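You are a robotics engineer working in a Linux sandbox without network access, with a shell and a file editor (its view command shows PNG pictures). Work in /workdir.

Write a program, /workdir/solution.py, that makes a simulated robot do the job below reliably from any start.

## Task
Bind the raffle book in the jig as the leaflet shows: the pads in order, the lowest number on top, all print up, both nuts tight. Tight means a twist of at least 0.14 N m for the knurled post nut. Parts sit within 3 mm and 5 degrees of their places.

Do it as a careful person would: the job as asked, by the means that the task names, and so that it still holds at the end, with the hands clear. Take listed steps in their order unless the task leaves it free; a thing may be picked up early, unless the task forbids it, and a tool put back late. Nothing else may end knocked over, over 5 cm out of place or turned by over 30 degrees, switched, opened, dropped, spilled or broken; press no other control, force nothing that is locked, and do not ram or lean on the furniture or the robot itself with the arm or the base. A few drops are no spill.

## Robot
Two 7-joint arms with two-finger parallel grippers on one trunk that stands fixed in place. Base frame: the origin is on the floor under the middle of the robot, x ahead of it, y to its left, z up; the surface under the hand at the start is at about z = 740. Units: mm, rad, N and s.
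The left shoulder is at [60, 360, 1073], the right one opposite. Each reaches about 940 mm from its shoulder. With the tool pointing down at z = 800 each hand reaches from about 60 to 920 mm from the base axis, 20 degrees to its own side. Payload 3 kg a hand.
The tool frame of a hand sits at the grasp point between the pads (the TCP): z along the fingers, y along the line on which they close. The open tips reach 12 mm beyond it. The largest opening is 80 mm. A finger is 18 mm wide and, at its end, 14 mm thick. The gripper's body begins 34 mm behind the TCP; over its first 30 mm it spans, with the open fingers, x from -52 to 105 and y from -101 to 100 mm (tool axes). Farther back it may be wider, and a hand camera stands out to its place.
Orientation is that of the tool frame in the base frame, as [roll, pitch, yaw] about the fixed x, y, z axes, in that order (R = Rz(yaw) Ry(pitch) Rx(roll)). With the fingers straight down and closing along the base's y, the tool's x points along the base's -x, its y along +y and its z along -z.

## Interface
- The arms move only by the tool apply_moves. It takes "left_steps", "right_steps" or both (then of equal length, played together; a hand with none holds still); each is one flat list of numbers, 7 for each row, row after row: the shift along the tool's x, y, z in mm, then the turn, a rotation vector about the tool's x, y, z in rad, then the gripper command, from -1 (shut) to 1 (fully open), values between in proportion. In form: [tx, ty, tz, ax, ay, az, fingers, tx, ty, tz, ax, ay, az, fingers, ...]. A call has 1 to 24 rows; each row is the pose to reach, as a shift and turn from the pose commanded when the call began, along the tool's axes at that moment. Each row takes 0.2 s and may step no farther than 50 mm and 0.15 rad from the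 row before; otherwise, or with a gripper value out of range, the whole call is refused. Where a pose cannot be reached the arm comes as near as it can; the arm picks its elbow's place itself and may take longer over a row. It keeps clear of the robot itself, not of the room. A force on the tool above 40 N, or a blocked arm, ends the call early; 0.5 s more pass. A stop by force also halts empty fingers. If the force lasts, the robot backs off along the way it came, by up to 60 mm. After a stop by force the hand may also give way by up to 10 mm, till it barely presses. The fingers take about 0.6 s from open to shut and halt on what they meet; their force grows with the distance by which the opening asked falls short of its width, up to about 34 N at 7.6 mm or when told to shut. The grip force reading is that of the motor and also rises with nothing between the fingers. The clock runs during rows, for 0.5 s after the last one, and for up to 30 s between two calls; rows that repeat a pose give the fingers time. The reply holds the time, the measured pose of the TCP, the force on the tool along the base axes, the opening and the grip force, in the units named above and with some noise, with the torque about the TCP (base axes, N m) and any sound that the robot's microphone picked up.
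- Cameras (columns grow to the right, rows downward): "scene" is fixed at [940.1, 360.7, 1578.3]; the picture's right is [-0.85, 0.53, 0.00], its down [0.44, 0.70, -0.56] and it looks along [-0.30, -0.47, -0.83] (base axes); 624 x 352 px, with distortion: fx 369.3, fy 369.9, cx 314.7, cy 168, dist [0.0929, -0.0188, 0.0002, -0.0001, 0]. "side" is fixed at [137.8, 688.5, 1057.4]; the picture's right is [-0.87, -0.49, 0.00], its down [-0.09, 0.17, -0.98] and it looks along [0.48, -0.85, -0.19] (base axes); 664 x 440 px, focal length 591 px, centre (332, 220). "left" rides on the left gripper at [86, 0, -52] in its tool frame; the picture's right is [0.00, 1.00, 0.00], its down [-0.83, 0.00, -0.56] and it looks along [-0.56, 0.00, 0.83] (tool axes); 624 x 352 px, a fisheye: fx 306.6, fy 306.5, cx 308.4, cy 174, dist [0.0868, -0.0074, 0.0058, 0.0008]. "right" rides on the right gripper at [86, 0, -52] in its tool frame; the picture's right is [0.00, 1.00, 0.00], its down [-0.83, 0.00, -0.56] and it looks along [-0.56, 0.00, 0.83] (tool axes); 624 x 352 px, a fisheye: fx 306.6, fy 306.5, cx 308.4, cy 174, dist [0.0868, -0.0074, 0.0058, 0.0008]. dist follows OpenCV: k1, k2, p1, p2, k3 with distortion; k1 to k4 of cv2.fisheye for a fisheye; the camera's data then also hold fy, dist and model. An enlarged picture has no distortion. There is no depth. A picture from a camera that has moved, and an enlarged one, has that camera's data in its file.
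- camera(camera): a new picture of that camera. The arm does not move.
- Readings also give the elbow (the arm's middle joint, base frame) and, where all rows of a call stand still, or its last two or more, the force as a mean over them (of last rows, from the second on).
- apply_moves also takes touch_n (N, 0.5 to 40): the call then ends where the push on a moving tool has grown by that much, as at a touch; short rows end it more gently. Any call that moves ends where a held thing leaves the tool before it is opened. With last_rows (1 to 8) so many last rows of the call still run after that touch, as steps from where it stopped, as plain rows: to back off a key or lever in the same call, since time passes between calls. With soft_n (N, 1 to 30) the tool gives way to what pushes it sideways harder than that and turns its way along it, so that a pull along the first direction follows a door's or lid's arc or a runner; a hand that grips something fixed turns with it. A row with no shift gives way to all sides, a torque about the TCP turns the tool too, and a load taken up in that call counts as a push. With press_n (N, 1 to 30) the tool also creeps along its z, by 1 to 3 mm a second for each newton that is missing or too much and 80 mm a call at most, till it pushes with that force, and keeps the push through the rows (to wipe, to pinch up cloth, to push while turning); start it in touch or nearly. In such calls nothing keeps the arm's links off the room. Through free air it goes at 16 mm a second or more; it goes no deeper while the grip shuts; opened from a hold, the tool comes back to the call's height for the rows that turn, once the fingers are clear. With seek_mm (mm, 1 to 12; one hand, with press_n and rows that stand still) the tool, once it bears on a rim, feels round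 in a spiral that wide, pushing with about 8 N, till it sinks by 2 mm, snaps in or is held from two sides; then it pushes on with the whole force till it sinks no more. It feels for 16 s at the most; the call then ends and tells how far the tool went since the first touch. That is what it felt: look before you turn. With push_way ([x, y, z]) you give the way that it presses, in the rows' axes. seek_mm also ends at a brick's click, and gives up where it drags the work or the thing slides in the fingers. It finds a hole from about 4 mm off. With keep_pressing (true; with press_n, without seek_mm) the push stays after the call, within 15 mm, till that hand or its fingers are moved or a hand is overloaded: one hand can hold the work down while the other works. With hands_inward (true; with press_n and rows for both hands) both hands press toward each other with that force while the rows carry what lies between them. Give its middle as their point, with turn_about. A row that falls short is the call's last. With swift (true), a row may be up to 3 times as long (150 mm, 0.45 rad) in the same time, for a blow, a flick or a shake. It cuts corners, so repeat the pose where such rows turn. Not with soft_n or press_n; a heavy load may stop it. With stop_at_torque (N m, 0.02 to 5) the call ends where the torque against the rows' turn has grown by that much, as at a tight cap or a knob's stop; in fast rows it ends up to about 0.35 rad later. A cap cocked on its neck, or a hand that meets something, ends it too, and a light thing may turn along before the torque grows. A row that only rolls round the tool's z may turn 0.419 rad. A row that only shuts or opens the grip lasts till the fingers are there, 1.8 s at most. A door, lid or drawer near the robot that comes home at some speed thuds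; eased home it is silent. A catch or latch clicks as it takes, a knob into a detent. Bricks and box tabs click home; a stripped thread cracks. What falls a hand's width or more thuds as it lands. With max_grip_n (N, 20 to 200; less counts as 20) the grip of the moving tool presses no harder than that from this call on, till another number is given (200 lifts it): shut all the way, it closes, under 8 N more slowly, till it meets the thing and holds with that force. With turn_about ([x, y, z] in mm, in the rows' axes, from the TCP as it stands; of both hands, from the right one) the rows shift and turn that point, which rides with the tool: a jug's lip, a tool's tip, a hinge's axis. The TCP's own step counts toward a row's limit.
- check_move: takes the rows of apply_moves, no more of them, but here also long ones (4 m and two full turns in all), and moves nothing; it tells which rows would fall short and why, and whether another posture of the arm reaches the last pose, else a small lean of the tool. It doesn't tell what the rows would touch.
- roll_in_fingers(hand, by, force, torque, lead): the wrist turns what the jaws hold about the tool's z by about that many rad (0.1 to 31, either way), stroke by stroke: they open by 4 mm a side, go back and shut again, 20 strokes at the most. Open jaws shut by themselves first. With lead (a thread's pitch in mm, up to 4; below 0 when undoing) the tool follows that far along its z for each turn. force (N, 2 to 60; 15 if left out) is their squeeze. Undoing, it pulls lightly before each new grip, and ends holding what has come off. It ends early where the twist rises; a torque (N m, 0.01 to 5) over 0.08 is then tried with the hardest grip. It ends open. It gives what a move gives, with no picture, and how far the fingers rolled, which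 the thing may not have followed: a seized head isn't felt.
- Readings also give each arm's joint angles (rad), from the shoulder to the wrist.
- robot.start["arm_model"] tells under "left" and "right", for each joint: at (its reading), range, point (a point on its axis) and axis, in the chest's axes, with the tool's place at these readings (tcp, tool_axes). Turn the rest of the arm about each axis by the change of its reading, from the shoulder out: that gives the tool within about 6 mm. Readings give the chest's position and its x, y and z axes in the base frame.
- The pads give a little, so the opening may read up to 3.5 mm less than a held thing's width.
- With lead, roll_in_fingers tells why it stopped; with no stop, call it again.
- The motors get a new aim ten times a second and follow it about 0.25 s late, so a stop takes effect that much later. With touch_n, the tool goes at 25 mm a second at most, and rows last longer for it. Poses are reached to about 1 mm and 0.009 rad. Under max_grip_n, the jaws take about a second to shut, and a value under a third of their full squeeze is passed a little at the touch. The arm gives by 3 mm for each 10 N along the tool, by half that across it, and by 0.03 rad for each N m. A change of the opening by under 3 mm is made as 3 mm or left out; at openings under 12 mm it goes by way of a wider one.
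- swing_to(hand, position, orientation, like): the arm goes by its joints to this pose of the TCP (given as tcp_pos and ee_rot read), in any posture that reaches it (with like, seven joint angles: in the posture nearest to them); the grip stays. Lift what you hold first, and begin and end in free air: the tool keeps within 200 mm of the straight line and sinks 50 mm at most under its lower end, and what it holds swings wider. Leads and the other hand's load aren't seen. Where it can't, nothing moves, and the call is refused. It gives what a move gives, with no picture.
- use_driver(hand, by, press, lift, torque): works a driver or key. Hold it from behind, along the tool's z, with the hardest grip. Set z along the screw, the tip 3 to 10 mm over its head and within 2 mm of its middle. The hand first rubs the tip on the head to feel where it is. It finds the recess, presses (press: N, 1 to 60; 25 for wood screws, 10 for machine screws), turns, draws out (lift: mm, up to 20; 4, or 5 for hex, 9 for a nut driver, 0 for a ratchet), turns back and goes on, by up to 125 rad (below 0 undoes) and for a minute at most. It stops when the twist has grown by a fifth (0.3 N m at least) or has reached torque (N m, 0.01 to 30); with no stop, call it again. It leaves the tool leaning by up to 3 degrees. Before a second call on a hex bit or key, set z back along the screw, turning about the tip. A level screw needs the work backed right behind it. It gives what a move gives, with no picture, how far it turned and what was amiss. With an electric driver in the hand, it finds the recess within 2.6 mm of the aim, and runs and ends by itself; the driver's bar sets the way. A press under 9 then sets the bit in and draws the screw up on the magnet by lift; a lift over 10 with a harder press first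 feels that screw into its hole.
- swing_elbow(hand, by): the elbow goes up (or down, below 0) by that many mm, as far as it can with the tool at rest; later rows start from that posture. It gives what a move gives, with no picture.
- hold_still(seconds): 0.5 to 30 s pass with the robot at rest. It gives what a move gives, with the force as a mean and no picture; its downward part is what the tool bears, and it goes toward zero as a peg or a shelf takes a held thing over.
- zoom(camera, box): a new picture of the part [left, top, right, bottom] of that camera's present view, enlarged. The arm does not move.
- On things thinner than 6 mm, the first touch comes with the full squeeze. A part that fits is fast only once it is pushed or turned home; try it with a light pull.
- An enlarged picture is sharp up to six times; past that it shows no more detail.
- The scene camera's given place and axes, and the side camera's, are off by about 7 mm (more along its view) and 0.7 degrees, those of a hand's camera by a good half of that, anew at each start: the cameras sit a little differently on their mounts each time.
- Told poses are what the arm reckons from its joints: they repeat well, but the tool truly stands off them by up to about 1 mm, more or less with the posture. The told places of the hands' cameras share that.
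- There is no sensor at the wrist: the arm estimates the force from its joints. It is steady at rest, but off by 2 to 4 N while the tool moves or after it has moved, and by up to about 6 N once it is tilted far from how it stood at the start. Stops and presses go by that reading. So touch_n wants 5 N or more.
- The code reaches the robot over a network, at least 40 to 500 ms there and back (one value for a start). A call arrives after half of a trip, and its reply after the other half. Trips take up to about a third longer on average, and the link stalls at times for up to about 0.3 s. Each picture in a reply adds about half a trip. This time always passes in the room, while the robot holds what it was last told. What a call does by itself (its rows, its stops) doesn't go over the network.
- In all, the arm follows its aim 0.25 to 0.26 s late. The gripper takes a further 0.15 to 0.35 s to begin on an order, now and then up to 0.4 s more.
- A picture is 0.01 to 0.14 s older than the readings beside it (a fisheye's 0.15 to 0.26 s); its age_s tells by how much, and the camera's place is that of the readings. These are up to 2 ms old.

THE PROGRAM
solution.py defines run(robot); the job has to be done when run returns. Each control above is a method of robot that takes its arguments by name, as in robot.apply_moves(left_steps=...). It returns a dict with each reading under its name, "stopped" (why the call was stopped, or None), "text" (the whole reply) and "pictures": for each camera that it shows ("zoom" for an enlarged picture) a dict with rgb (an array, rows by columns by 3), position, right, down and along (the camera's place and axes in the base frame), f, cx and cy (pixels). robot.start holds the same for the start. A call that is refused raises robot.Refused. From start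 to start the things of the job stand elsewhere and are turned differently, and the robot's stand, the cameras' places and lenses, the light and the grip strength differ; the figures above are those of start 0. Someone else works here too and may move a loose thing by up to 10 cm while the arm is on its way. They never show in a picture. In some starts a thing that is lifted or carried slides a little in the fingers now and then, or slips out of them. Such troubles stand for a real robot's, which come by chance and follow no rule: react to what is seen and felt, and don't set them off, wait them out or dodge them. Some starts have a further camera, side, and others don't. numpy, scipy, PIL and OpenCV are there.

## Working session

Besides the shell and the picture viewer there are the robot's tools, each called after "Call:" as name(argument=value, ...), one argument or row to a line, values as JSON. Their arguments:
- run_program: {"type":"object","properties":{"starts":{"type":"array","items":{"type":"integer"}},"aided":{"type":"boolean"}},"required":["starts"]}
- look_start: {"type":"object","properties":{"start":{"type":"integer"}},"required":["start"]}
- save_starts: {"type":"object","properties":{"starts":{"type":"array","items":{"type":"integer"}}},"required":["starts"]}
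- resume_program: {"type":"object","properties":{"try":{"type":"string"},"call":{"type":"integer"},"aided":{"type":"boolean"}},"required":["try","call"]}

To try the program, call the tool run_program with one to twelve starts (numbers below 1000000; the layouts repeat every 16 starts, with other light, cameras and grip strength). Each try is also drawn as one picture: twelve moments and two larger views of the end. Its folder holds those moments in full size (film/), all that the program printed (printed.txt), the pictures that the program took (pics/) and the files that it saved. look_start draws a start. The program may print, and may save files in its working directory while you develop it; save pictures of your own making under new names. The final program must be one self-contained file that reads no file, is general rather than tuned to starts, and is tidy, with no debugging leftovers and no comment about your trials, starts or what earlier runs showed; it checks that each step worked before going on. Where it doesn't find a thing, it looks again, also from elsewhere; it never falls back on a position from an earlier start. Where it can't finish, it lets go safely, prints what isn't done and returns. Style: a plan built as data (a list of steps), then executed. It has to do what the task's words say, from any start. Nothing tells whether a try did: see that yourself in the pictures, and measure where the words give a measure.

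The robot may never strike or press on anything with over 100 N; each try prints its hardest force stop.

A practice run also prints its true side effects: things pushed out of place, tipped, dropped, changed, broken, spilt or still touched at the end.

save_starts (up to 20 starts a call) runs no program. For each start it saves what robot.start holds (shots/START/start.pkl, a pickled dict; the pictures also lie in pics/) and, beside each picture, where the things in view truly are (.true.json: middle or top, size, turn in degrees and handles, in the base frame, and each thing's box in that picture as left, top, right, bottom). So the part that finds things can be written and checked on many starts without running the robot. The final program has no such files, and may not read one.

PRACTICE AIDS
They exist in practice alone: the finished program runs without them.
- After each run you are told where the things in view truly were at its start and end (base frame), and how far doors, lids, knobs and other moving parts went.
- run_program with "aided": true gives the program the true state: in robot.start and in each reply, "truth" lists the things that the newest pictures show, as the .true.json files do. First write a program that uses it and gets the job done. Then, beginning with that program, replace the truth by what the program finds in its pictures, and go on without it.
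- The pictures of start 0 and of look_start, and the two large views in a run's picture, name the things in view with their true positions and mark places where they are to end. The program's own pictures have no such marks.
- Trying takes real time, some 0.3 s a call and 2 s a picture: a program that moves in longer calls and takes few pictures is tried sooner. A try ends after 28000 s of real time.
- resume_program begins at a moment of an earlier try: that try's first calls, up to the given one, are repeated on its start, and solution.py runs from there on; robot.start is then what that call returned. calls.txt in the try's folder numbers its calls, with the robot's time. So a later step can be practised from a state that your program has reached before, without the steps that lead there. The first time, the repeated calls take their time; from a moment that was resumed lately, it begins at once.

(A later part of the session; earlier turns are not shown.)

View /workdir/v/a.png

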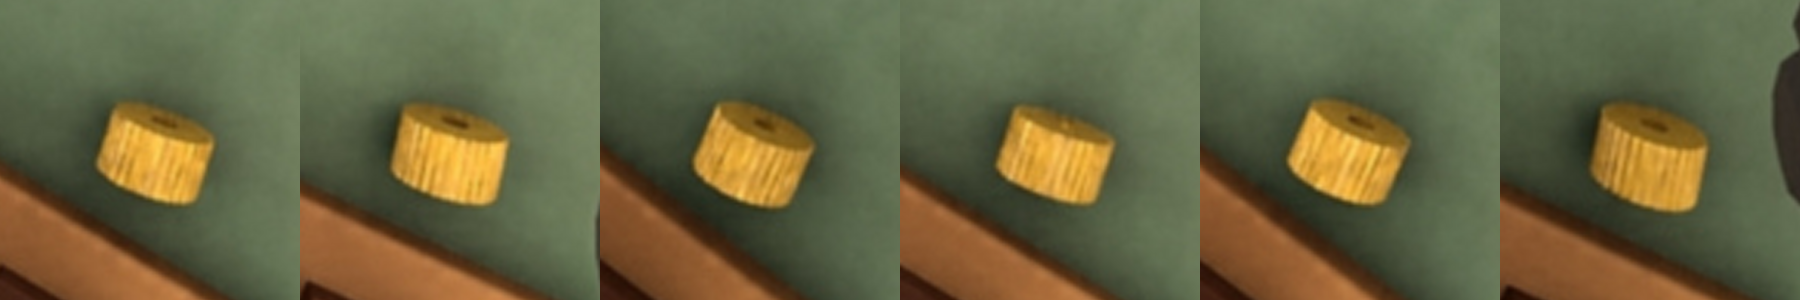

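```bash
cd /workdir && wc -l src/*.py && cat src/a_geometry.py src/b_things.py
```

```text
   91 src/a_geometry.py
  170 src/b_things.py
  237 src/c_sight.py
  213 src/d_arms.py
  176 src/e_room.py
  661 src/f_work.py
 1548 total
"""Bind the raffle book: back board, six pads, cover, clamp strip and two nuts.

Poses are 4 x 4 matrices in the base frame; lengths are in mm, angles in rad.
A part's frame lies under its middle: x along it, y toward its holes, z up.
"""
import copy
import functools
import itertools
import math
from dataclasses import dataclass

import cv2
import numpy as np
from scipy.spatial.transform import Rotation

# ------------------------------------------------------------------ geometry


def shift(x=0.0, y=0.0, z=0.0):
    pose = np.eye(4)
    pose[:3, 3] = x, y, z
    return pose


def turn(x=0.0, y=0.0, z=0.0):
    pose = np.eye(4)
    pose[:3, :3] = Rotation.from_rotvec([x, y, z]).as_matrix()
    return pose


def about(point, rotation):
    """The rotation, made about a point."""
    return shift(*point) @ rotation @ shift(*-np.asarray(point))


def inverse(pose):
    return np.linalg.inv(pose)


def carried(pose, points):
    return np.asarray(points, float) @ pose[:3, :3].T + pose[:3, 3]


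def place(pose):
    return pose[:3, 3]


def rotvec(pose):
    return Rotation.from_matrix(pose[:3, :3]).as_rotvec()


def length(vectors):
    return np.linalg.norm(vectors, axis=-1)


def unit(vectors):
    return vectors / (length(vectors)[..., None] + 1e-12)


def wrapped(angle):
    return (angle + math.pi) % math.tau - math.pi


def heading(pose):
    return math.atan2(pose[1, 0], pose[0, 0])


def slope(pose):
    """Angle between a part's z and the vertical."""
    return math.acos(np.clip(pose[2, 2], -1, 1))


def levelled(pose):
    return shift(*place(pose)) @ turn(z=heading(pose))


def is_alike(pose, other):
    return length(place(pose) - place(other)) < 12 and length(rotvec(inverse(pose) @ other)) < 0.3


def lattice(*axes):
    return np.array(list(itertools.product(*axes)), float)


def span(low, high, step):
    return np.linspace(low, high, max(2, math.ceil((high - low) / step) + 1))


DOWN = turn(y=math.pi)
FLIP = turn(z=math.pi)

# -------------------------------------------------------------------- things

# Brightness, log(red / green) and log(blue / green), each less that of the table; then their spreads.
COLOURS = {
    "table": ((-0.10, 0.00, 0.00), (0.35, 0.07, 0.07)),
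    "wood": ((0.22, 0.58, -0.22), (0.35, 0.10, 0.08)),
    "fence": ((-0.45, 0.85, 0.00), (0.35, 0.18, 0.15)),
    "red": ((-0.36, 1.20, 0.20), (0.35, 0.28, 0.10)),
    "brass": ((0.45, 0.42, -0.52), (0.30, 0.09, 0.15)),
    "post": ((0.00, 0.45, -0.65), (0.50, 0.18, 0.28)),
    "steel": ((0.70, 0.23, 0.20), (0.45, 0.09, 0.09)),
    "orange": ((0.46, 0.60, -0.39), (0.25, 0.13, 0.07)),
    "blue": ((0.62, 0.02, 0.37), (0.30, 0.09, 0.09)),
    "green": ((0.55, -0.05, -0.07), (0.20, 0.07, 0.06)),
    "pink": ((0.65, 0.59, 0.33), (0.30, 0.13, 0.09)),
    "yellow": ((0.55, 0.32, -0.60), (0.30, 0.09, 0.12)),
    "white": ((0.80, 0.26, 0.15), (0.30, 0.08, 0.08)),
}

POSTS, HOLE_Y, HOLE_RADIUS = (-50.0, 50.0), 17.5, 3.2
POST_TOP, POST_RADIUS = 74.0, 2.5
JIG_HEIGHT, FENCE_HEIGHT = 12.0, 8.0
LEAFLET_RISE = 1.37
FINGERTIP = 12.0

# How far a fit may move a pose: mm along, and rad about, its own axes.
FREE = (30, 30, 30, 0.5, 0.5, 0.5)
LEVEL = (30, 30, 30, 2e-4, 2e-4, 0.5)
SLIDING = (30, 30, 0.01, 2e-4, 2e-4, 0.5)
UNTURNED = (30, 30, 30, 2e-4, 2e-4, 2e-4)
SHIFTING = (30, 30, 0.01, 2e-4, 2e-4, 2e-4)
BETWEEN_JAWS = (0.005, 30, 30, 2e-4, 2e-4, 2e-4)


@dataclass(frozen=True)
class Outline:
    """The edges of a level rectangle, the top of a slab of that depth."""
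    name: str
    colour: str
    middle: tuple
    half: tuple
    depth: float

    def trace(self, eye):
        rows = []
        for axis, sign in itertools.product((0, 1), (-1, 1)):
            out, along = np.eye(3)[axis] * sign, np.eye(3)[1 - axis]
            reach = self.half[1 - axis] - 2
            steps = span(-reach, reach, min(4.0, reach / 3))[:, None]
            rows += [(point, along, out) for point in self.middle + out * self.half[axis] + steps * along]
        return np.array(rows)


@dataclass(frozen=True)
class Ring:
    """The rim of a level disc (sign 1) or hole (sign -1)."""
    name: str
    colour: str
    middle: tuple
    radius: float
    sign: int = 1
    depth: float = 0.0

    def trace(self, eye):
        angle = np.linspace(0, math.tau, 16 if self.radius < 6 else 40, endpoint=False)
        out = np.c_[np.cos(angle), np.sin(angle), 0 * angle]
        return np.stack([self.middle + self.radius * out, np.cross([0, 0, 1], out), self.sign * out], 1)


@dataclass(frozen=True)
class Rod:
    """The two flanks of an upright cylinder, as seen from the eye."""
    name: str
    colour: str
    foot: tuple
    height: float
    radius: float
    depth: float = 0.0

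    def trace(self, eye):
        toward = (eye - self.foot) * [1, 1, 0]
        if length(toward) < 3 * self.radius:
            return np.zeros((0, 3, 3))
        bearing, aside = math.atan2(toward[1], toward[0]), math.acos(self.radius / length(toward))
        outs = [np.array([math.cos(a), math.sin(a), 0]) for a in (bearing - aside, bearing + aside)]
        return np.array([(self.foot + self.radius * out + [0, 0, z], (0, 0, 1), out)
                         for out in outs for z in span(0, self.height, min(3.0, self.height / 6))])


@dataclass(frozen=True)
class Dome:
    """The upper half of a ball's silhouette, as seen from the eye."""
    name: str
    colour: str
    middle: tuple
    radius: float
    depth: float = 0.0

    def trace(self, eye):
        sight = unit(self.middle - eye)
        side = unit(np.cross(sight, [0, 0, 1]))
        angle = np.linspace(-1.1, 1.1, 11)[:, None]
        out = np.cos(angle) * np.cross(side, sight) + np.sin(angle) * side
        return np.stack([self.middle + self.radius * out, np.cross(sight, out), out], 1)


@dataclass(frozen=True)
class Thing:
    name: str
    kind: str
    colour: str
    size: tuple
    edges: tuple
    hole_y: float = 0.0
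    freedom: tuple = FREE

    def corners(self, pose, margin=0.0):
        x, y = self.size[0] / 2 + margin, self.size[1] / 2 + margin
        return carried(pose, lattice((-x, x), (-y, y), (0, 40 if self.kind == "board" else self.size[2])))

    def underside(self, pose):
        return carried(pose, lattice(*(span(-side / 2, side / 2, 4) for side in self.size[:2]), (0,)))

    def settled(self, pose):
        """The pose, made level if it nearly is."""
        return levelled(pose) if np.ptp(self.underside(pose)[:, 2]) < 4 else pose


def slab_edges(colour, size):
    return (Outline("outline", colour, (0, 0, size[2]), (size[0] / 2, size[1] / 2), size[2]),)


def post_flanks(low, posts=POSTS):
    """The posts' flanks from that height up."""
    return tuple(Rod("posts", "post", (x, HOLE_Y, low), POST_TOP - 3 - low, POST_RADIUS) for x in posts)


def post_tips(posts):
    return tuple(Dome("tips", "post", (x, HOLE_Y, POST_TOP - 2.45), POST_RADIUS) for x in posts)


def leaf(name, kind, colour, size, hole_y=HOLE_Y):
    """A flat part that is threaded on the posts."""
    holes = tuple(Ring("holes", colour, (x, hole_y, size[2]), HOLE_RADIUS, -1) for x in POSTS)
    return Thing(name, kind, colour, size, slab_edges(colour, size) + holes, hole_y)


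def pad(colour):
    return leaf(f"{colour} pad", "pad", colour, (150, 55, 8))


JIG = Thing("jig", "jig", "wood", (208, 99, 0), (
    Outline("outline", "wood", (0, 0, -1.55), (104.7, 49.65), JIG_HEIGHT),
    *(Ring("screws", "steel", (x, y, 0.8), 3.9) for x in (-95, 95) for y in (-38, 38))), freedom=LEVEL)
BOARD = Thing("back board", "board", "red", (152, 56, 4), slab_edges("red", (152, 56, 4)) + post_flanks(10))
COVER = leaf("cover", "cover", "red", (152, 56, 4))
STRIP = leaf("clamp strip", "strip", "steel", (140, 18, 5), hole_y=0.0)
NUT_FACE = Ring("outline", "brass", (0, 0, 12), 10.3, depth=12), Ring("holes", "brass", (0, 0, 12), 2.6, -1)
NUT = Thing("nut", "nut", "brass", (20.6, 20.6, 12), NUT_FACE + (Rod("flanks", "post", (0, 0, 1), 10, 10.4),),
            freedom=UNTURNED)


def hand_boxes(opening):
    """The hand as boxes in the tool frame, each as (low corner, high corner); the fingertips come first."""
    half = opening / 2
    return np.array([
        ((-9, half, -8), (9, half + 14, FINGERTIP)), ((-9, -half - 14, -8), (9, -half, FINGERTIP)),
        ((-10, half, -34), (10, half + 26, -8)), ((-10, -half - 26, -34), (10, -half, -8)),
        ((-26, -102, -44), (26, 102, -34)), ((-32, -102, -105), (32, 102, -44)),
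        ((-52, -17, -80), (-28, 17, -38)), ((70, -15, -70), (105, 15, -33)), ((25, -6, -90), (80, 6, -50))], float)
```

```bash
cd /workdir && cat src/c_sight.py
```

```text
# --------------------------------------------------------------------- sight


def tones(rgb):
    log = np.log(np.maximum(rgb, 0) + 8)
    return np.stack([log.mean(-1), log[..., 0] - log[..., 1], log[..., 2] - log[..., 1]], -1)


def likeness(tone, middle, spread):
    return np.exp(-0.5 * np.square((tone - np.float32(middle)) / np.float32(spread)).sum(-1))


def table_tone(rgb):
    tone = tones(rgb[::4, ::4].astype(np.float32)).reshape(-1, 3)
    green = (tone[:, 1] < -0.08) & (tone[:, 2] < 0.0)
    return np.median(tone[green] if green.any() else tone, axis=0)


class Lens:
    """What is learnt about one hand's camera: its true seat on its mount, and how it sees the table."""

    def __init__(self):
        self.seat = np.eye(4)
        self.table = None


class View:
    """An enlarged picture with the poses of the camera and the tool that took it, and the tool's opening."""

    def __init__(self, picture, lens, tool, opening):
        self.lens, self.tool, self.opening = lens, tool, opening
        self.rgb = cv2.GaussianBlur(np.asarray(picture["rgb"], np.float32), (0, 0), 0.7)
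        self.focal, self.centre = picture["f"], np.array([picture["cx"], picture["cy"]]) - 0.5
        axes = np.array([picture["right"], picture["down"], picture["along"]]).T
        self.told = shift(*picture["position"]) @ turn(*Rotation.from_matrix(axes).as_rotvec())
        if lens.table is None:
            lens.table = table_tone(self.rgb)

    @property
    def camera(self):
        return self.told @ self.lens.seat

    def brightened(self, gain):
        view = copy.copy(self)
        view.rgb = self.rgb * gain
        return view

    def pixels(self, points):
        local = carried(inverse(self.camera), points)
        return local[..., :2] / np.maximum(local[..., 2:], 1e-3) * self.focal + self.centre

    def shows(self, pixels, margin=0):
        return ((pixels >= margin) & (pixels <= np.array(self.rgb.shape[1::-1]) - 1 - margin)).all(-1)

    def unhidden(self, pixels):
        """Which pixels show the room and not the hand itself."""
        mask = np.ones(self.rgb.shape[:2], np.uint8)
        for low, high in hand_boxes(self.opening)[:5]:
            corners = self.pixels(carried(self.tool, lattice(*zip(low - 3, high + 3))))
            cv2.fillConvexPoly(mask, cv2.convexHull(np.clip(corners, -9999, 9999).astype(np.int32)), 0)
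        column, row = np.moveaxis(np.clip(pixels, 0, np.array(mask.shape[::-1]) - 1).astype(int), -1, 0)
        return self.shows(pixels) & (mask[row, column] > 0)

    def sample(self, pixels):
        grid = np.clip(pixels, -9, 9999).astype(np.float32)
        grid = grid.reshape(-1, grid.shape[-2], 2)
        rgb = cv2.remap(self.rgb, grid, None, cv2.INTER_LINEAR, borderMode=cv2.BORDER_REPLICATE)
        return rgb.reshape(pixels.shape[:-1] + (3,))

    def tone(self, rgb):
        return tones(rgb) - self.lens.table

    def likeness(self, colour, points):
        pixels = self.pixels(points)
        return likeness(self.tone(self.sample(pixels)), *COLOURS[colour]) * self.shows(pixels)


CELL = 2.0
FIELD = np.stack(np.meshgrid(np.arange(230, 981, CELL), np.arange(-640, 561, CELL), indexing="ij"), -1)


def field_at(z):
    """The work area as a grid of points at one height."""
    return np.dstack([FIELD, np.full(FIELD.shape[:2], z)])


def footprint(size, angle, grow):
    """A mask, in cells, of a thing lying at that angle."""
    n = math.ceil((math.hypot(*size[:2]) / 2 + 14) / CELL)
    x, y = np.mgrid[-n:n + 1, -n:n + 1] * CELL
    if size[0] == size[1]:
        return (np.hypot(x, y) <= size[0] / 2 + grow).astype(np.float32)
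    along, across = x * math.cos(angle) + y * math.sin(angle), y * math.cos(angle) - x * math.sin(angle)
    return ((abs(along) <= size[0] / 2 + grow) & (abs(across) <= size[1] / 2 + grow)).astype(np.float32)


def sightings(view, thing, heights, farthest):
    """Rough poses of patches with the thing's colour and shape, as (score, pose), the best first."""
    found = []
    angles = [0.0] if thing.kind == "nut" else np.arange(0, math.pi, math.pi / 36)
    for z in heights:
        points = field_at(z)
        rows, columns = np.nonzero(view.shows(view.pixels(points)))
        if not rows.size:
            continue
        points = points[rows.min():rows.max() + 1, columns.min():columns.max() + 1]
        like = np.minimum(1.5 * view.likeness(thing.colour, points), 1).astype(np.float32)
        scores = []
        for angle in angles:
            face = footprint(thing.size, angle, -1)
            rim = footprint(thing.size, angle, 9) - footprint(thing.size, angle, 3)
            kernel = face / face.sum() - rim / rim.sum()
            scores.append(cv2.filter2D(like, -1, kernel, borderType=cv2.BORDER_CONSTANT))
        best, which = np.max(scores, 0) * (points[..., 0] < farthest), np.argmax(scores, 0)
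        for _ in range(3):
            cell = np.unravel_index(best.argmax(), best.shape)
            pose = shift(*points[cell]) @ turn(z=angles[which[cell]]) @ shift(z=-thing.size[2])
            found.append((float(best[cell]), pose))
            best[length(points - points[cell]) < 0.3 * thing.size[0] + 8] = 0
    return sorted((item for item in found if item[0] > 0.2), key=lambda item: -item[0])


def match_edge(view, edge, pose, reach):
    """Look across one edge of a thing, up to reach mm each way, for the border of its colour.

    Gives the edge's points in view, their normals in the picture, the pixels found and how sure each is.
    """
    eye = carried(inverse(pose), place(view.camera))
    point, along, out = edge.trace(eye).transpose(1, 0, 2)
    flank = edge.depth * (unit(eye - point) * out).sum(-1)
    at = view.pixels(carried(pose, point))
    keep = view.shows(at, 4) & ((flank < 1.0) | (reach < 1.3))
    if not keep.any():
        return np.zeros((0, 3)), np.zeros((0, 2)), np.zeros((0, 2)), np.zeros(0)
    points, at = carried(pose, point[keep]), at[keep]
    tangent = unit(view.pixels(carried(pose, point + 0.1 * along))[keep] - at)
    normal = tangent[:, ::-1] * [1, -1]
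    normal *= np.sign(((view.pixels(carried(pose, point + 0.1 * out))[keep] - at) * normal).sum(-1))[:, None]
    per_mm = view.focal / np.median(carried(inverse(view.camera), points)[:, 2])
    far = max(3, round(reach * per_mm))
    window = int(np.clip(0.4 * far, 2, max(2, (4 if isinstance(edge, Outline) else 1.5) * per_mm)))
    steps = np.arange(-far - window, far + window + 2) - 0.5
    line = at[:, None] + steps[:, None] * normal[:, None]
    profile = sum(view.sample(line + side * tangent[:, None]) for side in (-1, 0, 1)) / 3
    total = np.cumsum(np.pad(profile, ((0, 0), (1, 0), (0, 0))), axis=1)
    means = (total[:, window:] - total[:, :-window]) / window
    inner, outer = means[:, :-window], means[:, window:]
    contrast = length(inner - outer)
    middle, spread = COLOURS[edge.colour]
    tone_in, tone_out = view.tone(inner), view.tone(outer)
    akin = likeness(tone_in, middle, spread) > 0.1
    if akin.any():
        middle = np.median(tone_in[akin], axis=0)
    like_in, like_out = (likeness(t, middle, np.multiply(spread, 1.3)) for t in (tone_in, tone_out))
    offset = np.arange(-far - 1, far + 2)
    sure = np.minimum(1.5 * like_in, 1) * (1 - 0.75 * like_out) * contrast ** 2 / (contrast ** 2 + 12 ** 2)
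    peak = (contrast >= np.roll(contrast, 1, 1)) & (contrast > np.roll(contrast, -1, 1)) & (abs(offset) <= far)
    best = np.clip((sure * peak * (1 - 0.4 * (offset / far) ** 2)).argmax(1), 1, len(offset) - 2)
    rows = np.arange(len(at))
    before, top, after = (contrast[rows, best + i] for i in (-1, 0, 1))
    fine = np.clip(0.5 * (before - after) / np.minimum(before - 2 * top + after, -1e-6), -0.5, 0.5)
    return points, normal, at + (offset[best] + fine)[:, None] * normal, (sure * peak)[rows, best]


@dataclass
class Fit:
    """A pose, and for each kind of edge in view the share of its points that were found there."""
    pose: np.ndarray
    support: dict

    def share(self, name):
        return self.support.get(name, 0.0)

    @property
    def weakest(self):
        return min(self.support.values(), default=0.0)

    @property
    def merit(self):
        return self.share("outline") + sum(self.support.values())


NARROW = (3, 2, 1.2, 0.8, 0.8)
MEDIUM, WIDE = (5, 4) + NARROW, (16, 12, 8, 5) + NARROW
SEAT = (5, 5, 5, 0.01, 0.01, 0.01)


def fit(edges, views, guess, reaches=WIDE, freedom=FREE, reseat=False):
    """Move the guess till the edges lie on those in the views; with reseat, also the camera on its mount."""
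    pose, lens = guess, views[0].lens
    stiffness = 1 / np.square(freedom + SEAT)
    support = {}
    for reach in reaches:
        matches = [(view, edge.name, *match_edge(view, edge, pose, reach)) for view in views for edge in edges
                   if reach < 6 or getattr(edge, "radius", 9) > 6 or len(edges) < 3]
        matches = [(view, name, carried(inverse(pose), points), *rest) for view, name, points, *rest in matches]
        for _ in range(3):
            normal_matrix = np.diag(stiffness)
            stray = inverse(guess) @ pose
            pull = stiffness * np.r_[place(stray), rotvec(stray), place(lens.seat), rotvec(lens.seat)]
            support = {}
            for view, name, points, normal, found, sure in matches:
                in_camera = inverse(view.camera) @ pose
                local = carried(in_camera, points)
                scale = view.focal / np.maximum(local[:, 2], 1.0)
                miss = ((view.pixels(carried(pose, points)) - found) * normal).sum(-1)
                way = np.c_[normal, -(normal * local[:, :2]).sum(-1) * scale / view.focal] * scale[:, None]
                own = way @ in_camera[:3, :3]
                slopes = np.c_[own, np.cross(points, own), -way * reseat, -np.cross(local, way) * reseat]
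                slack = np.maximum(0.3 * reach * scale, 0.7)
                weight = sure * (sure > 0.08) / (1 + (miss / slack) ** 2) ** 2 / (0.5 * slack) ** 2
                normal_matrix += slopes.T @ (slopes * weight[:, None])
                pull += slopes.T @ (miss * weight)
                support.setdefault(name, []).extend((sure > 0.12) & (abs(miss) < np.maximum(0.4 * scale, 1.0)))
            step = -np.linalg.solve(normal_matrix, pull)
            pose = pose @ shift(*step[:3]) @ turn(*step[3:6])
            if reseat:
                lens.seat = lens.seat @ shift(*step[6:9]) @ turn(*step[9:])
    return Fit(pose, {name: float(np.mean(hits)) for name, hits in support.items() if hits})



def refit(edges, view, guess, freedom):
    """The best fit near a guess: searched ever wider, and as if in the hand's shadow, till one is plainly right."""
    fits = []
    for reaches, gain in itertools.product((NARROW, MEDIUM, WIDE), (1.0, 1.6, 2.4)):
        fits.append(fit(edges, [view.brightened(gain)], guess, reaches, freedom))
        if fits[-1].weakest > 0.8:
            break
    return max(fits, key=lambda found: found.merit)


def shows_print(view, thing, pose):
    """Whether the upper face of a pad or the cover is the printed one."""
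    points = lattice(span(-65, 65, 2), np.arange(-20, 6, 2), thing.size[2:])
    brightness = tones(view.sample(view.pixels(carried(pose, points))))[:, 0]
    return np.percentile(abs(np.diff(brightness)), 85) > 0.05
```

```bash
cd /workdir && cat src/d_arms.py src/e_room.py
```

```text
# ---------------------------------------------------------------------- arms


class Trouble(Exception):
    """Something did not go as meant; the step can be tried again."""


SHOULDER = np.array([60.0, 360.0, 0.0])
REACH, WRIST_BACK, WRIST_ASIDE = 712.0, 207.0, 88.0
TWIST_LIMIT = 2.62
ROW_SHIFT, ROW_TURN, ROW_ROLL, ROWS_PER_CALL = 40.0, 0.14, 0.4, 22
FULL_OPENING = 80.0
TOUCH, PRESS = 6.0, 8.0
LIGHT_GRIP, FULL_GRIP = 20.0, 200.0
SCATTER = np.diag(np.square([0.32] * 3 + [0.003] * 3))
UNSURE = np.diag(np.square([2.0] * 3 + [0.01] * 3))
CAMERA = shift(86, 0, -52) @ turn(y=-0.595)


def upright(yaw):
    """The tool with its fingers straight down."""
    return turn(z=yaw) @ DOWN


def lean_of(tool):
    """The rotation vector that tips a tool from straight down to its pose."""
    return unit(np.cross([0, 0, -1], tool[:3, 2])) * slope(DOWN @ tool)


def raised(pose, by):
    return shift(z=by) @ pose


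def adjoint(pose):
    rotation = pose[:3, :3]
    return np.block([[rotation, np.cross(place(pose), rotation.T).T], [np.zeros((3, 3)), rotation]])


class Arm:
    """One arm, its gripper and its camera.

    Rows count from the commanded pose, which is never told. aim is the estimate of it, kept by a Kalman
    filter from the readings, which scatter round it; doubt is that estimate's covariance.
    """

    def __init__(self, robot, side):
        self.robot, self.side = robot, side
        self.sign = 1 if side == "left" else -1
        start = robot.start
        self.shoulder = start["chest position"] + SHOULDER * [1, self.sign, 1] @ np.array(start["chest axes"])
        self.fisheye = start["pictures"][side]
        self.lens = Lens()
        self.jig = None
        self.rest(start)
        self.opening = self.width

    def read(self, reply):
        self.pose = shift(*reply[f"{self.side}_tcp_pos"])
        self.pose[:3, :3] = Rotation.from_euler("xyz", reply[f"{self.side}_ee_rot"]).as_matrix()
        self.width = reply[f"{self.side}_width"]

    def rest(self, reply):
        """Take in a reply after which the commanded pose is known only from the reading."""
        self.read(reply)
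        self.aim, self.doubt = self.pose, UNSURE

    def follow(self, reply, goal):
        """Take in a reply to rows that ran to their end."""
        self.read(reply)
        carry = adjoint(inverse(goal) @ self.aim)
        doubt = carry @ self.doubt @ carry.T
        miss = np.r_[place(inverse(goal) @ self.pose), rotvec(inverse(goal) @ self.pose)]
        if miss @ np.linalg.solve(doubt + SCATTER, miss) > 40:
            return self.rest(reply)
        gain = doubt @ np.linalg.inv(doubt + SCATTER)
        mend = gain @ miss
        self.aim, self.doubt = goal @ shift(*mend[:3]) @ turn(*mend[3:]), doubt - gain @ doubt + SCATTER / 200

    def azimuth(self, point):
        return math.atan2(point[1] - self.shoulder[1], point[0] - self.shoulder[0])

    def middle_yaw(self, point):
        """The tool's yaw at a point when the last joint is in the middle of its range."""
        return self.azimuth(point) - self.sign * math.pi / 4

    def twist(self, tool):
        yaw = heading(turn(*-lean_of(tool)) @ tool @ DOWN)
        return wrapped(yaw - self.middle_yaw(place(tool)))

    def stretch(self, tool):
        wrist = place(tool) - WRIST_BACK * tool[:3, 2] - self.shoulder
        along = wrist @ tool[:3, 2]
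        return math.hypot(along, length(wrist - along * tool[:3, 2]) - WRIST_ASIDE)

    def reaches(self, tool):
        return self.stretch(tool) < REACH and abs(self.twist(tool)) < TWIST_LIMIT

    def strain(self, tool):
        return (self.stretch(tool) / REACH) ** 4 + 0.3 * abs(self.twist(tool))

    def holds(self, width):
        return width - 4 < self.width < width + 3

    def path(self, goal, stride):
        """Poses from the aim to the goal, turning the way round that the last joint allows."""
        first, last = (np.r_[place(pose), lean_of(pose), self.twist(pose) + self.middle_yaw(place(pose))]
                       for pose in (self.aim, goal))
        way = last - first
        count = max(1, length(way[:3]) / stride, (1.6 * length(way[3:6]) + abs(way[6])) / ROW_TURN)
        return [shift(*at[:3]) @ turn(*at[3:6]) @ upright(at[6])
                for at in np.linspace(first, last, math.ceil(count) + 1)[1:]]

    def play(self, poses, **options):
        """Run through poses; gives the reason of an early stop, or None."""
        for first in range(0, len(poses), ROWS_PER_CALL):
            batch = poses[first:first + ROWS_PER_CALL]
            steps = [inverse(self.aim) @ pose for pose in batch]
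            fingers = 2 * min(self.opening / FULL_OPENING, 1.0) - 1
            rows = [float(value) for step in steps for value in (*place(step), *rotvec(step), fingers)]
            reply = self.robot.apply_moves(**{f"{self.side}_steps": rows}, **options)
            if reply["stopped"]:
                self.rest(reply)
                if "left the tool" in reply["stopped"]:
                    raise Trouble("the part slipped out of the fingers")
                return reply["stopped"]
            self.follow(reply, batch[-1])
        return None

    def drive(self, poses):
        """Run through poses to their end."""
        stop = self.play(poses)
        if stop:
            raise Trouble(f"the {self.side} arm was stopped: {stop}")

    def go(self, goal, stride=ROW_SHIFT):
        """Move through free air."""
        for _ in range(3):
            self.drive(self.path(goal, stride) + [goal])
            off = inverse(goal) @ self.pose
            if length(place(off)) < 3 and length(rotvec(off)) < 0.02:
                return
        raise Trouble(f"the {self.side} arm falls short of its goal")

    def feel(self, goal, stride, touch=TOUCH):
        """Move till the goal or a touch; gives how far short of the goal the tool has stopped."""
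        stop = self.play(self.path(goal, stride), touch_n=touch)
        return length(place(goal) - place(self.pose)) if stop else 0.0

    def press(self, poses, **options):
        """Run through poses while pressing down."""
        self.play(poses, press_n=PRESS, **options)
        self.aim, self.doubt = self.pose, UNSURE

    def seek(self, width):
        """Feel round till the held part sinks in."""
        self.press([self.aim] * 2, seek_mm=width)

    def drag(self, move):
        self.press(self.path(shift(*move) @ self.aim, 6), push_way=(-self.aim[2, :3]).tolist())

    def roll(self, angle, sink=0.0):
        """Shift along the tool's z, then turn about it."""
        start = self.aim @ shift(z=sink)
        self.drive([start @ turn(z=part) for part in np.sign(angle) * span(0, abs(angle), ROW_ROLL)])

    def grip(self, opening, force=FULL_GRIP):
        self.opening = opening
        self.play([self.aim] * 2, max_grip_n=force)

    def rise(self, z, stride=ROW_SHIFT):
        if place(self.aim)[2] < z - 2:
            self.go(raised(self.aim, z - place(self.aim)[2]), stride)

    def travel(self, goal, height):
        """Go to a pose, crossing the table no lower than that height."""
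        if length((place(goal) - place(self.aim))[:2]) > 6 or length(rotvec(inverse(self.aim) @ goal)) > 0.1:
            self.rise(height)
            if place(goal)[2] < height - 2:
                self.go(raised(goal, height - place(goal)[2]))
        self.go(goal)

    def look(self, points):
        """An enlarged picture that takes in these points."""
        lens = self.fisheye
        local = carried(inverse(self.pose @ CAMERA), points)
        angle = np.arctan2(length(local[:, :2]), local[:, 2])
        radius = lens["f"] * angle * (1 + lens["dist"][0] * angle ** 2)
        pixels = radius[:, None] * unit(local[:, [1, 0]] * [1, -1]) + [lens["cx"], lens["cy"]]
        low, high = pixels.min(0) - 12, pixels.max(0) + 12
        size = np.array(lens["rgb"].shape[1::-1])
        top, bottom = np.clip(low[1], 0, size[1] - 20), np.clip(high[1], 20, size[1])
        half = max(55, (high[0] - low[0]) / 2, *(abs(row - (top + bottom) / 2) for row in (low[1], high[1])))
        half = min(half, 260)
        middle = np.clip((low[0] + high[0]) / 2, half, size[0] - half)
        box = [int(value) for value in (middle - half, top, middle + half, bottom)]
        picture = self.robot.zoom(camera=self.side, box=box)["pictures"]["zoom"]
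        return View(picture, self.lens, self.pose, self.width)

    def viewpoint(self, target, distance, yaw=0.0, tilt=0.595, aside=0.0):
        """A tool pose from which the camera looks at the target, leaned toward the shoulder if need be.

        yaw counts from the arm's azimuth, toward the roomier side; at the default tilt the camera looks down.
        """
        azimuth = self.azimuth(target)
        camera = shift(*target) @ upright(azimuth - self.sign * yaw) @ turn(aside, tilt) @ turn(y=-0.595)
        tool = camera @ shift(z=-distance) @ inverse(CAMERA)
        across = np.array([math.sin(azimuth), -math.cos(azimuth), 0])
        for lean in np.arange(0, 0.9, 0.05):
            leaned = about(target, turn(*lean * across)) @ tool
            if self.reaches(leaned):
                return leaned
        return None

# ---------------------------------------------------------- room for the hand

LOW_THINGS, LYING_LEAVES = 12.0, 20.0


@functools.cache
def hand_points(opening):
    """Points on the underside and the flanks of the hand, in the tool frame."""
    points = []
    for low, high in hand_boxes(opening):
        xs, ys = span(low[0], high[0], 4.5), span(low[1], high[1], 4.5)
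        layers = span(low[2], high[2], 20)
        points += [lattice(xs, ys, high[2:]), lattice(xs[[0, -1]], ys, layers), lattice(xs, ys[[0, -1]], layers)]
    return np.vstack(points)


def cells(points):
    index = np.rint((points[..., :2] - FIELD[0, 0]) / CELL).astype(int)
    return tuple(np.moveaxis(np.clip(index, 0, np.array(FIELD.shape[:2]) - 1), -1, 0))


def under(pose, half_x, half_y):
    """The cells that lie under a rectangle."""
    local = (FIELD - place(pose)[:2]) @ turn(z=heading(pose))[:2, :2]
    return (abs(local) <= (half_x, half_y)).all(-1)


class Ground:
    """How high the loose things stand over the table, cell by cell, as the pictures last showed it."""

    def __init__(self):
        self.heights = np.full(FIELD.shape[:2], np.nan)

    def note(self, view, table, leaves):
        """Take in a picture from above; leaves are the colours of the flat parts that still lie about."""
        pixels = view.pixels(field_at(table + 8))
        seen = view.unhidden(pixels)
        tone = view.tone(view.sample(pixels))
        heights = np.where(likeness(tone, *COLOURS["table"]) > 0.005, 0, LOW_THINGS).astype(np.uint8)
        for colour in leaves:
            patch = (likeness(tone, *COLOURS[colour]) > 0.15).astype(np.uint8)
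            patch = cv2.morphologyEx(patch, cv2.MORPH_OPEN, np.ones((3, 3), np.uint8))
            heights[cv2.morphologyEx(patch, cv2.MORPH_CLOSE, np.ones((5, 5), np.uint8)) > 0] = LYING_LEAVES
        self.heights[seen] = cv2.medianBlur(heights, 3)[seen]

    def leaflet_foot(self, jig):
        """The x at which the leaflet begins: the first long stretch behind the jig with no bare table."""
        band = self.heights[:, abs(FIELD[0, :, 1] - place(jig)[1]) < 190]
        taken, seen = (band > 0).sum(1), np.isfinite(band).sum(1)
        walled = (taken > 85) & (taken > 0.9 * seen) & (FIELD[:, 0, 0] > place(jig)[0] + 100)
        return FIELD[walled.argmax(), 0, 0] if walled.any() else FIELD[-1, 0, 0]


class Relief:
    """The heights of all that the hand has to keep clear of."""

    def __init__(self, heights):
        self.heights = heights.astype(np.float32)
        self.grown = cv2.dilate(self.heights, cv2.getStructuringElement(cv2.MORPH_ELLIPSE, (7, 7)))

    def clash(self, points):
        """How deep these points reach into things, and into the margin round them."""
        index = cells(points)
        return [float(np.max(heights[index] - points[:, 2], initial=0)) for heights in (self.heights, self.grown)]

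    def crowding(self, tool, opening):
        """What it costs to put the hand there."""
        hard, soft = self.clash(carried(tool, hand_points(opening)))
        return 6 * hard + min(0.4 * soft, 5)


# -------------------------------------------------------------------- grasps

LEAF_OFFSET = 8.0
POST_GRIP = 60.0
TIP_GAP = 0.8


@dataclass(frozen=True)
class Grasp:
    """A way to take a part: the tool's pose in the part's frame, and the width that it closes on."""
    hold: np.ndarray
    width: float
    opening: float
    cost: float

    @property
    def is_square(self):
        return slope(DOWN @ self.hold) < 0.01


def leaned_hold(thing, at, pitch, roll, gap):
    """The hold at that place, leaned, with its lowest fingertip gap mm over the part's underside.

    Gives None if a finger would not reach far enough down the part's flank.
    """
    width, thickness = thing.size[1:]
    tool = at @ turn(roll, pitch)
    tips = carried(tool, lattice((-7, 0, 7), (-width / 2, width / 2), (FINGERTIP,)))
    lift = gap - tips[:, 2].min()
    bite = thickness - lift - tips[2:4, 2].max()
    if bite < min(3.0, thickness / 2):
        return None
    contact = tool[:3, 2] * (FINGERTIP - bite / 2)
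    return shift(-contact[0], -contact[1], lift) @ tool


@functools.cache
def grasps(thing):
    """All ways to take a part, the plainest first."""
    found = []
    if thing.kind == "board":
        for x, quarter, pitch in itertools.product(POSTS, range(4), np.arange(-3, 4) * 0.1):
            hold = shift(x, HOLE_Y, POST_GRIP) @ upright(quarter * math.pi / 2) @ turn(y=pitch)
            found.append(Grasp(hold, 2 * POST_RADIUS, 30, 3 * (quarter % 2 == 0) + 20 * abs(pitch)))
        return sorted(found, key=lambda grasp: grasp.cost)
    width = thing.size[1]
    if thing.kind == "nut":
        places = [(upright(yaw), 0) for yaw in np.arange(24) * math.tau / 24]
        rolls, gaps, openings = (0,), (1.5,), (width + 14, width + 7)
    else:
        offsets = (LEAF_OFFSET, -8, 24, -24, 38, -38, 50, -50, 58, -58)
        places = [(upright(yaw) @ shift(x), abs(x - LEAF_OFFSET) / 12) for yaw in (0, math.pi) for x in offsets]
        rolls, gaps, openings = np.arange(-6, 7) * 0.045, (TIP_GAP, -2.5, -5.5, -8.5), (width + 13,)
    for (at, base), pitch, roll in itertools.product(places, np.arange(-7, 8) * 0.08, rolls):
        for gap in gaps:
            hold = leaned_hold(thing, at, pitch, roll, gap)
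            if hold is not None:
                cost = base + 14 * abs(pitch) + 45 * abs(roll) + 0.5 * (gaps[0] - gap)
                found += [Grasp(hold, width, opening, cost + 2 * i) for i, opening in enumerate(openings)]
                break
    return sorted(found, key=lambda grasp: grasp.cost)


def fit_for_mounting(thing, hold, seat):
    """Whether a part held like this can go straight to its seat on the back board."""
    if thing.kind == "board":
        return True
    lean = slope(DOWN @ hold)
    if thing.kind == "nut":
        return lean < 0.07 and length(place(hold)[:2]) < 3.0
    tips = carried(hold, lattice((-7, 7), (-thing.size[1] / 2, thing.size[1] / 2), (FINGERTIP,)))
    posts = lattice(POSTS, (HOLE_Y,), span(0, POST_TOP, 3))
    posts = carried(inverse(seat @ hold), posts)[:, None]
    low, high = hand_boxes(thing.size[1] + 13).transpose(1, 0, 2)
    fouled = ((posts > low - POST_RADIUS - 0.5) & (posts < high + POST_RADIUS + 0.5)).all(-1).any()
    return lean < 0.12 and abs(hold[0, 3]) < 26 and tips[:, 2].min() > -2.0 and not fouled


def roomier_move(thing, pose, relief, table):
    """The level move that takes a part most easily to where the fingers find room beside it."""
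    underside, flat = thing.underside(pose), raised(levelled(pose), table - place(pose)[2])
    hands = [carried(flat @ grasp.hold, hand_points(grasp.opening)) for grasp in grasps(thing) if grasp.is_square]

    def effort(move):
        blocked = max(relief.clash(underside + part * move)[0] for part in (0.25, 0.5, 0.75, 1))
        return 2 * blocked + min(relief.clash(hand + move)[1] for hand in hands) + length(move) / 10

    moves = lattice(range(-80, 81, 10), range(-80, 81, 10), (0,))
    return min(moves[length(moves) >= 20], key=effort)


def is_home(thing, off, slack=1):
    """Whether a part, whose pose is given in its seat's frame, sits in that seat."""
    askew = {"nut": 0.0, "strip": wrapped(2 * heading(off)) / 2}.get(thing.kind, heading(off))
    misses = length(place(off)[:2]) / 2.5, abs(off[2, 3]) / 3.2, slope(off) / 0.03, abs(askew) / 0.05
    return max(misses) < slack


def is_threaded(thing, in_book, seat):
    """Whether a part, whose pose is given in the back board's frame, has the posts in its holes."""
    if thing.kind in ("board", "nut"):
        return is_home(thing, inverse(seat) @ in_book, slack=2)
    holes = carried(in_book, lattice(POSTS, (thing.hole_y,), (0,)))
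    misses = np.hypot(abs(holes[:, 0]) - POSTS[1], holes[:, 1] - HOLE_Y)
    return misses.max() < 5 and holes[:, 2].max() < POST_TOP
```

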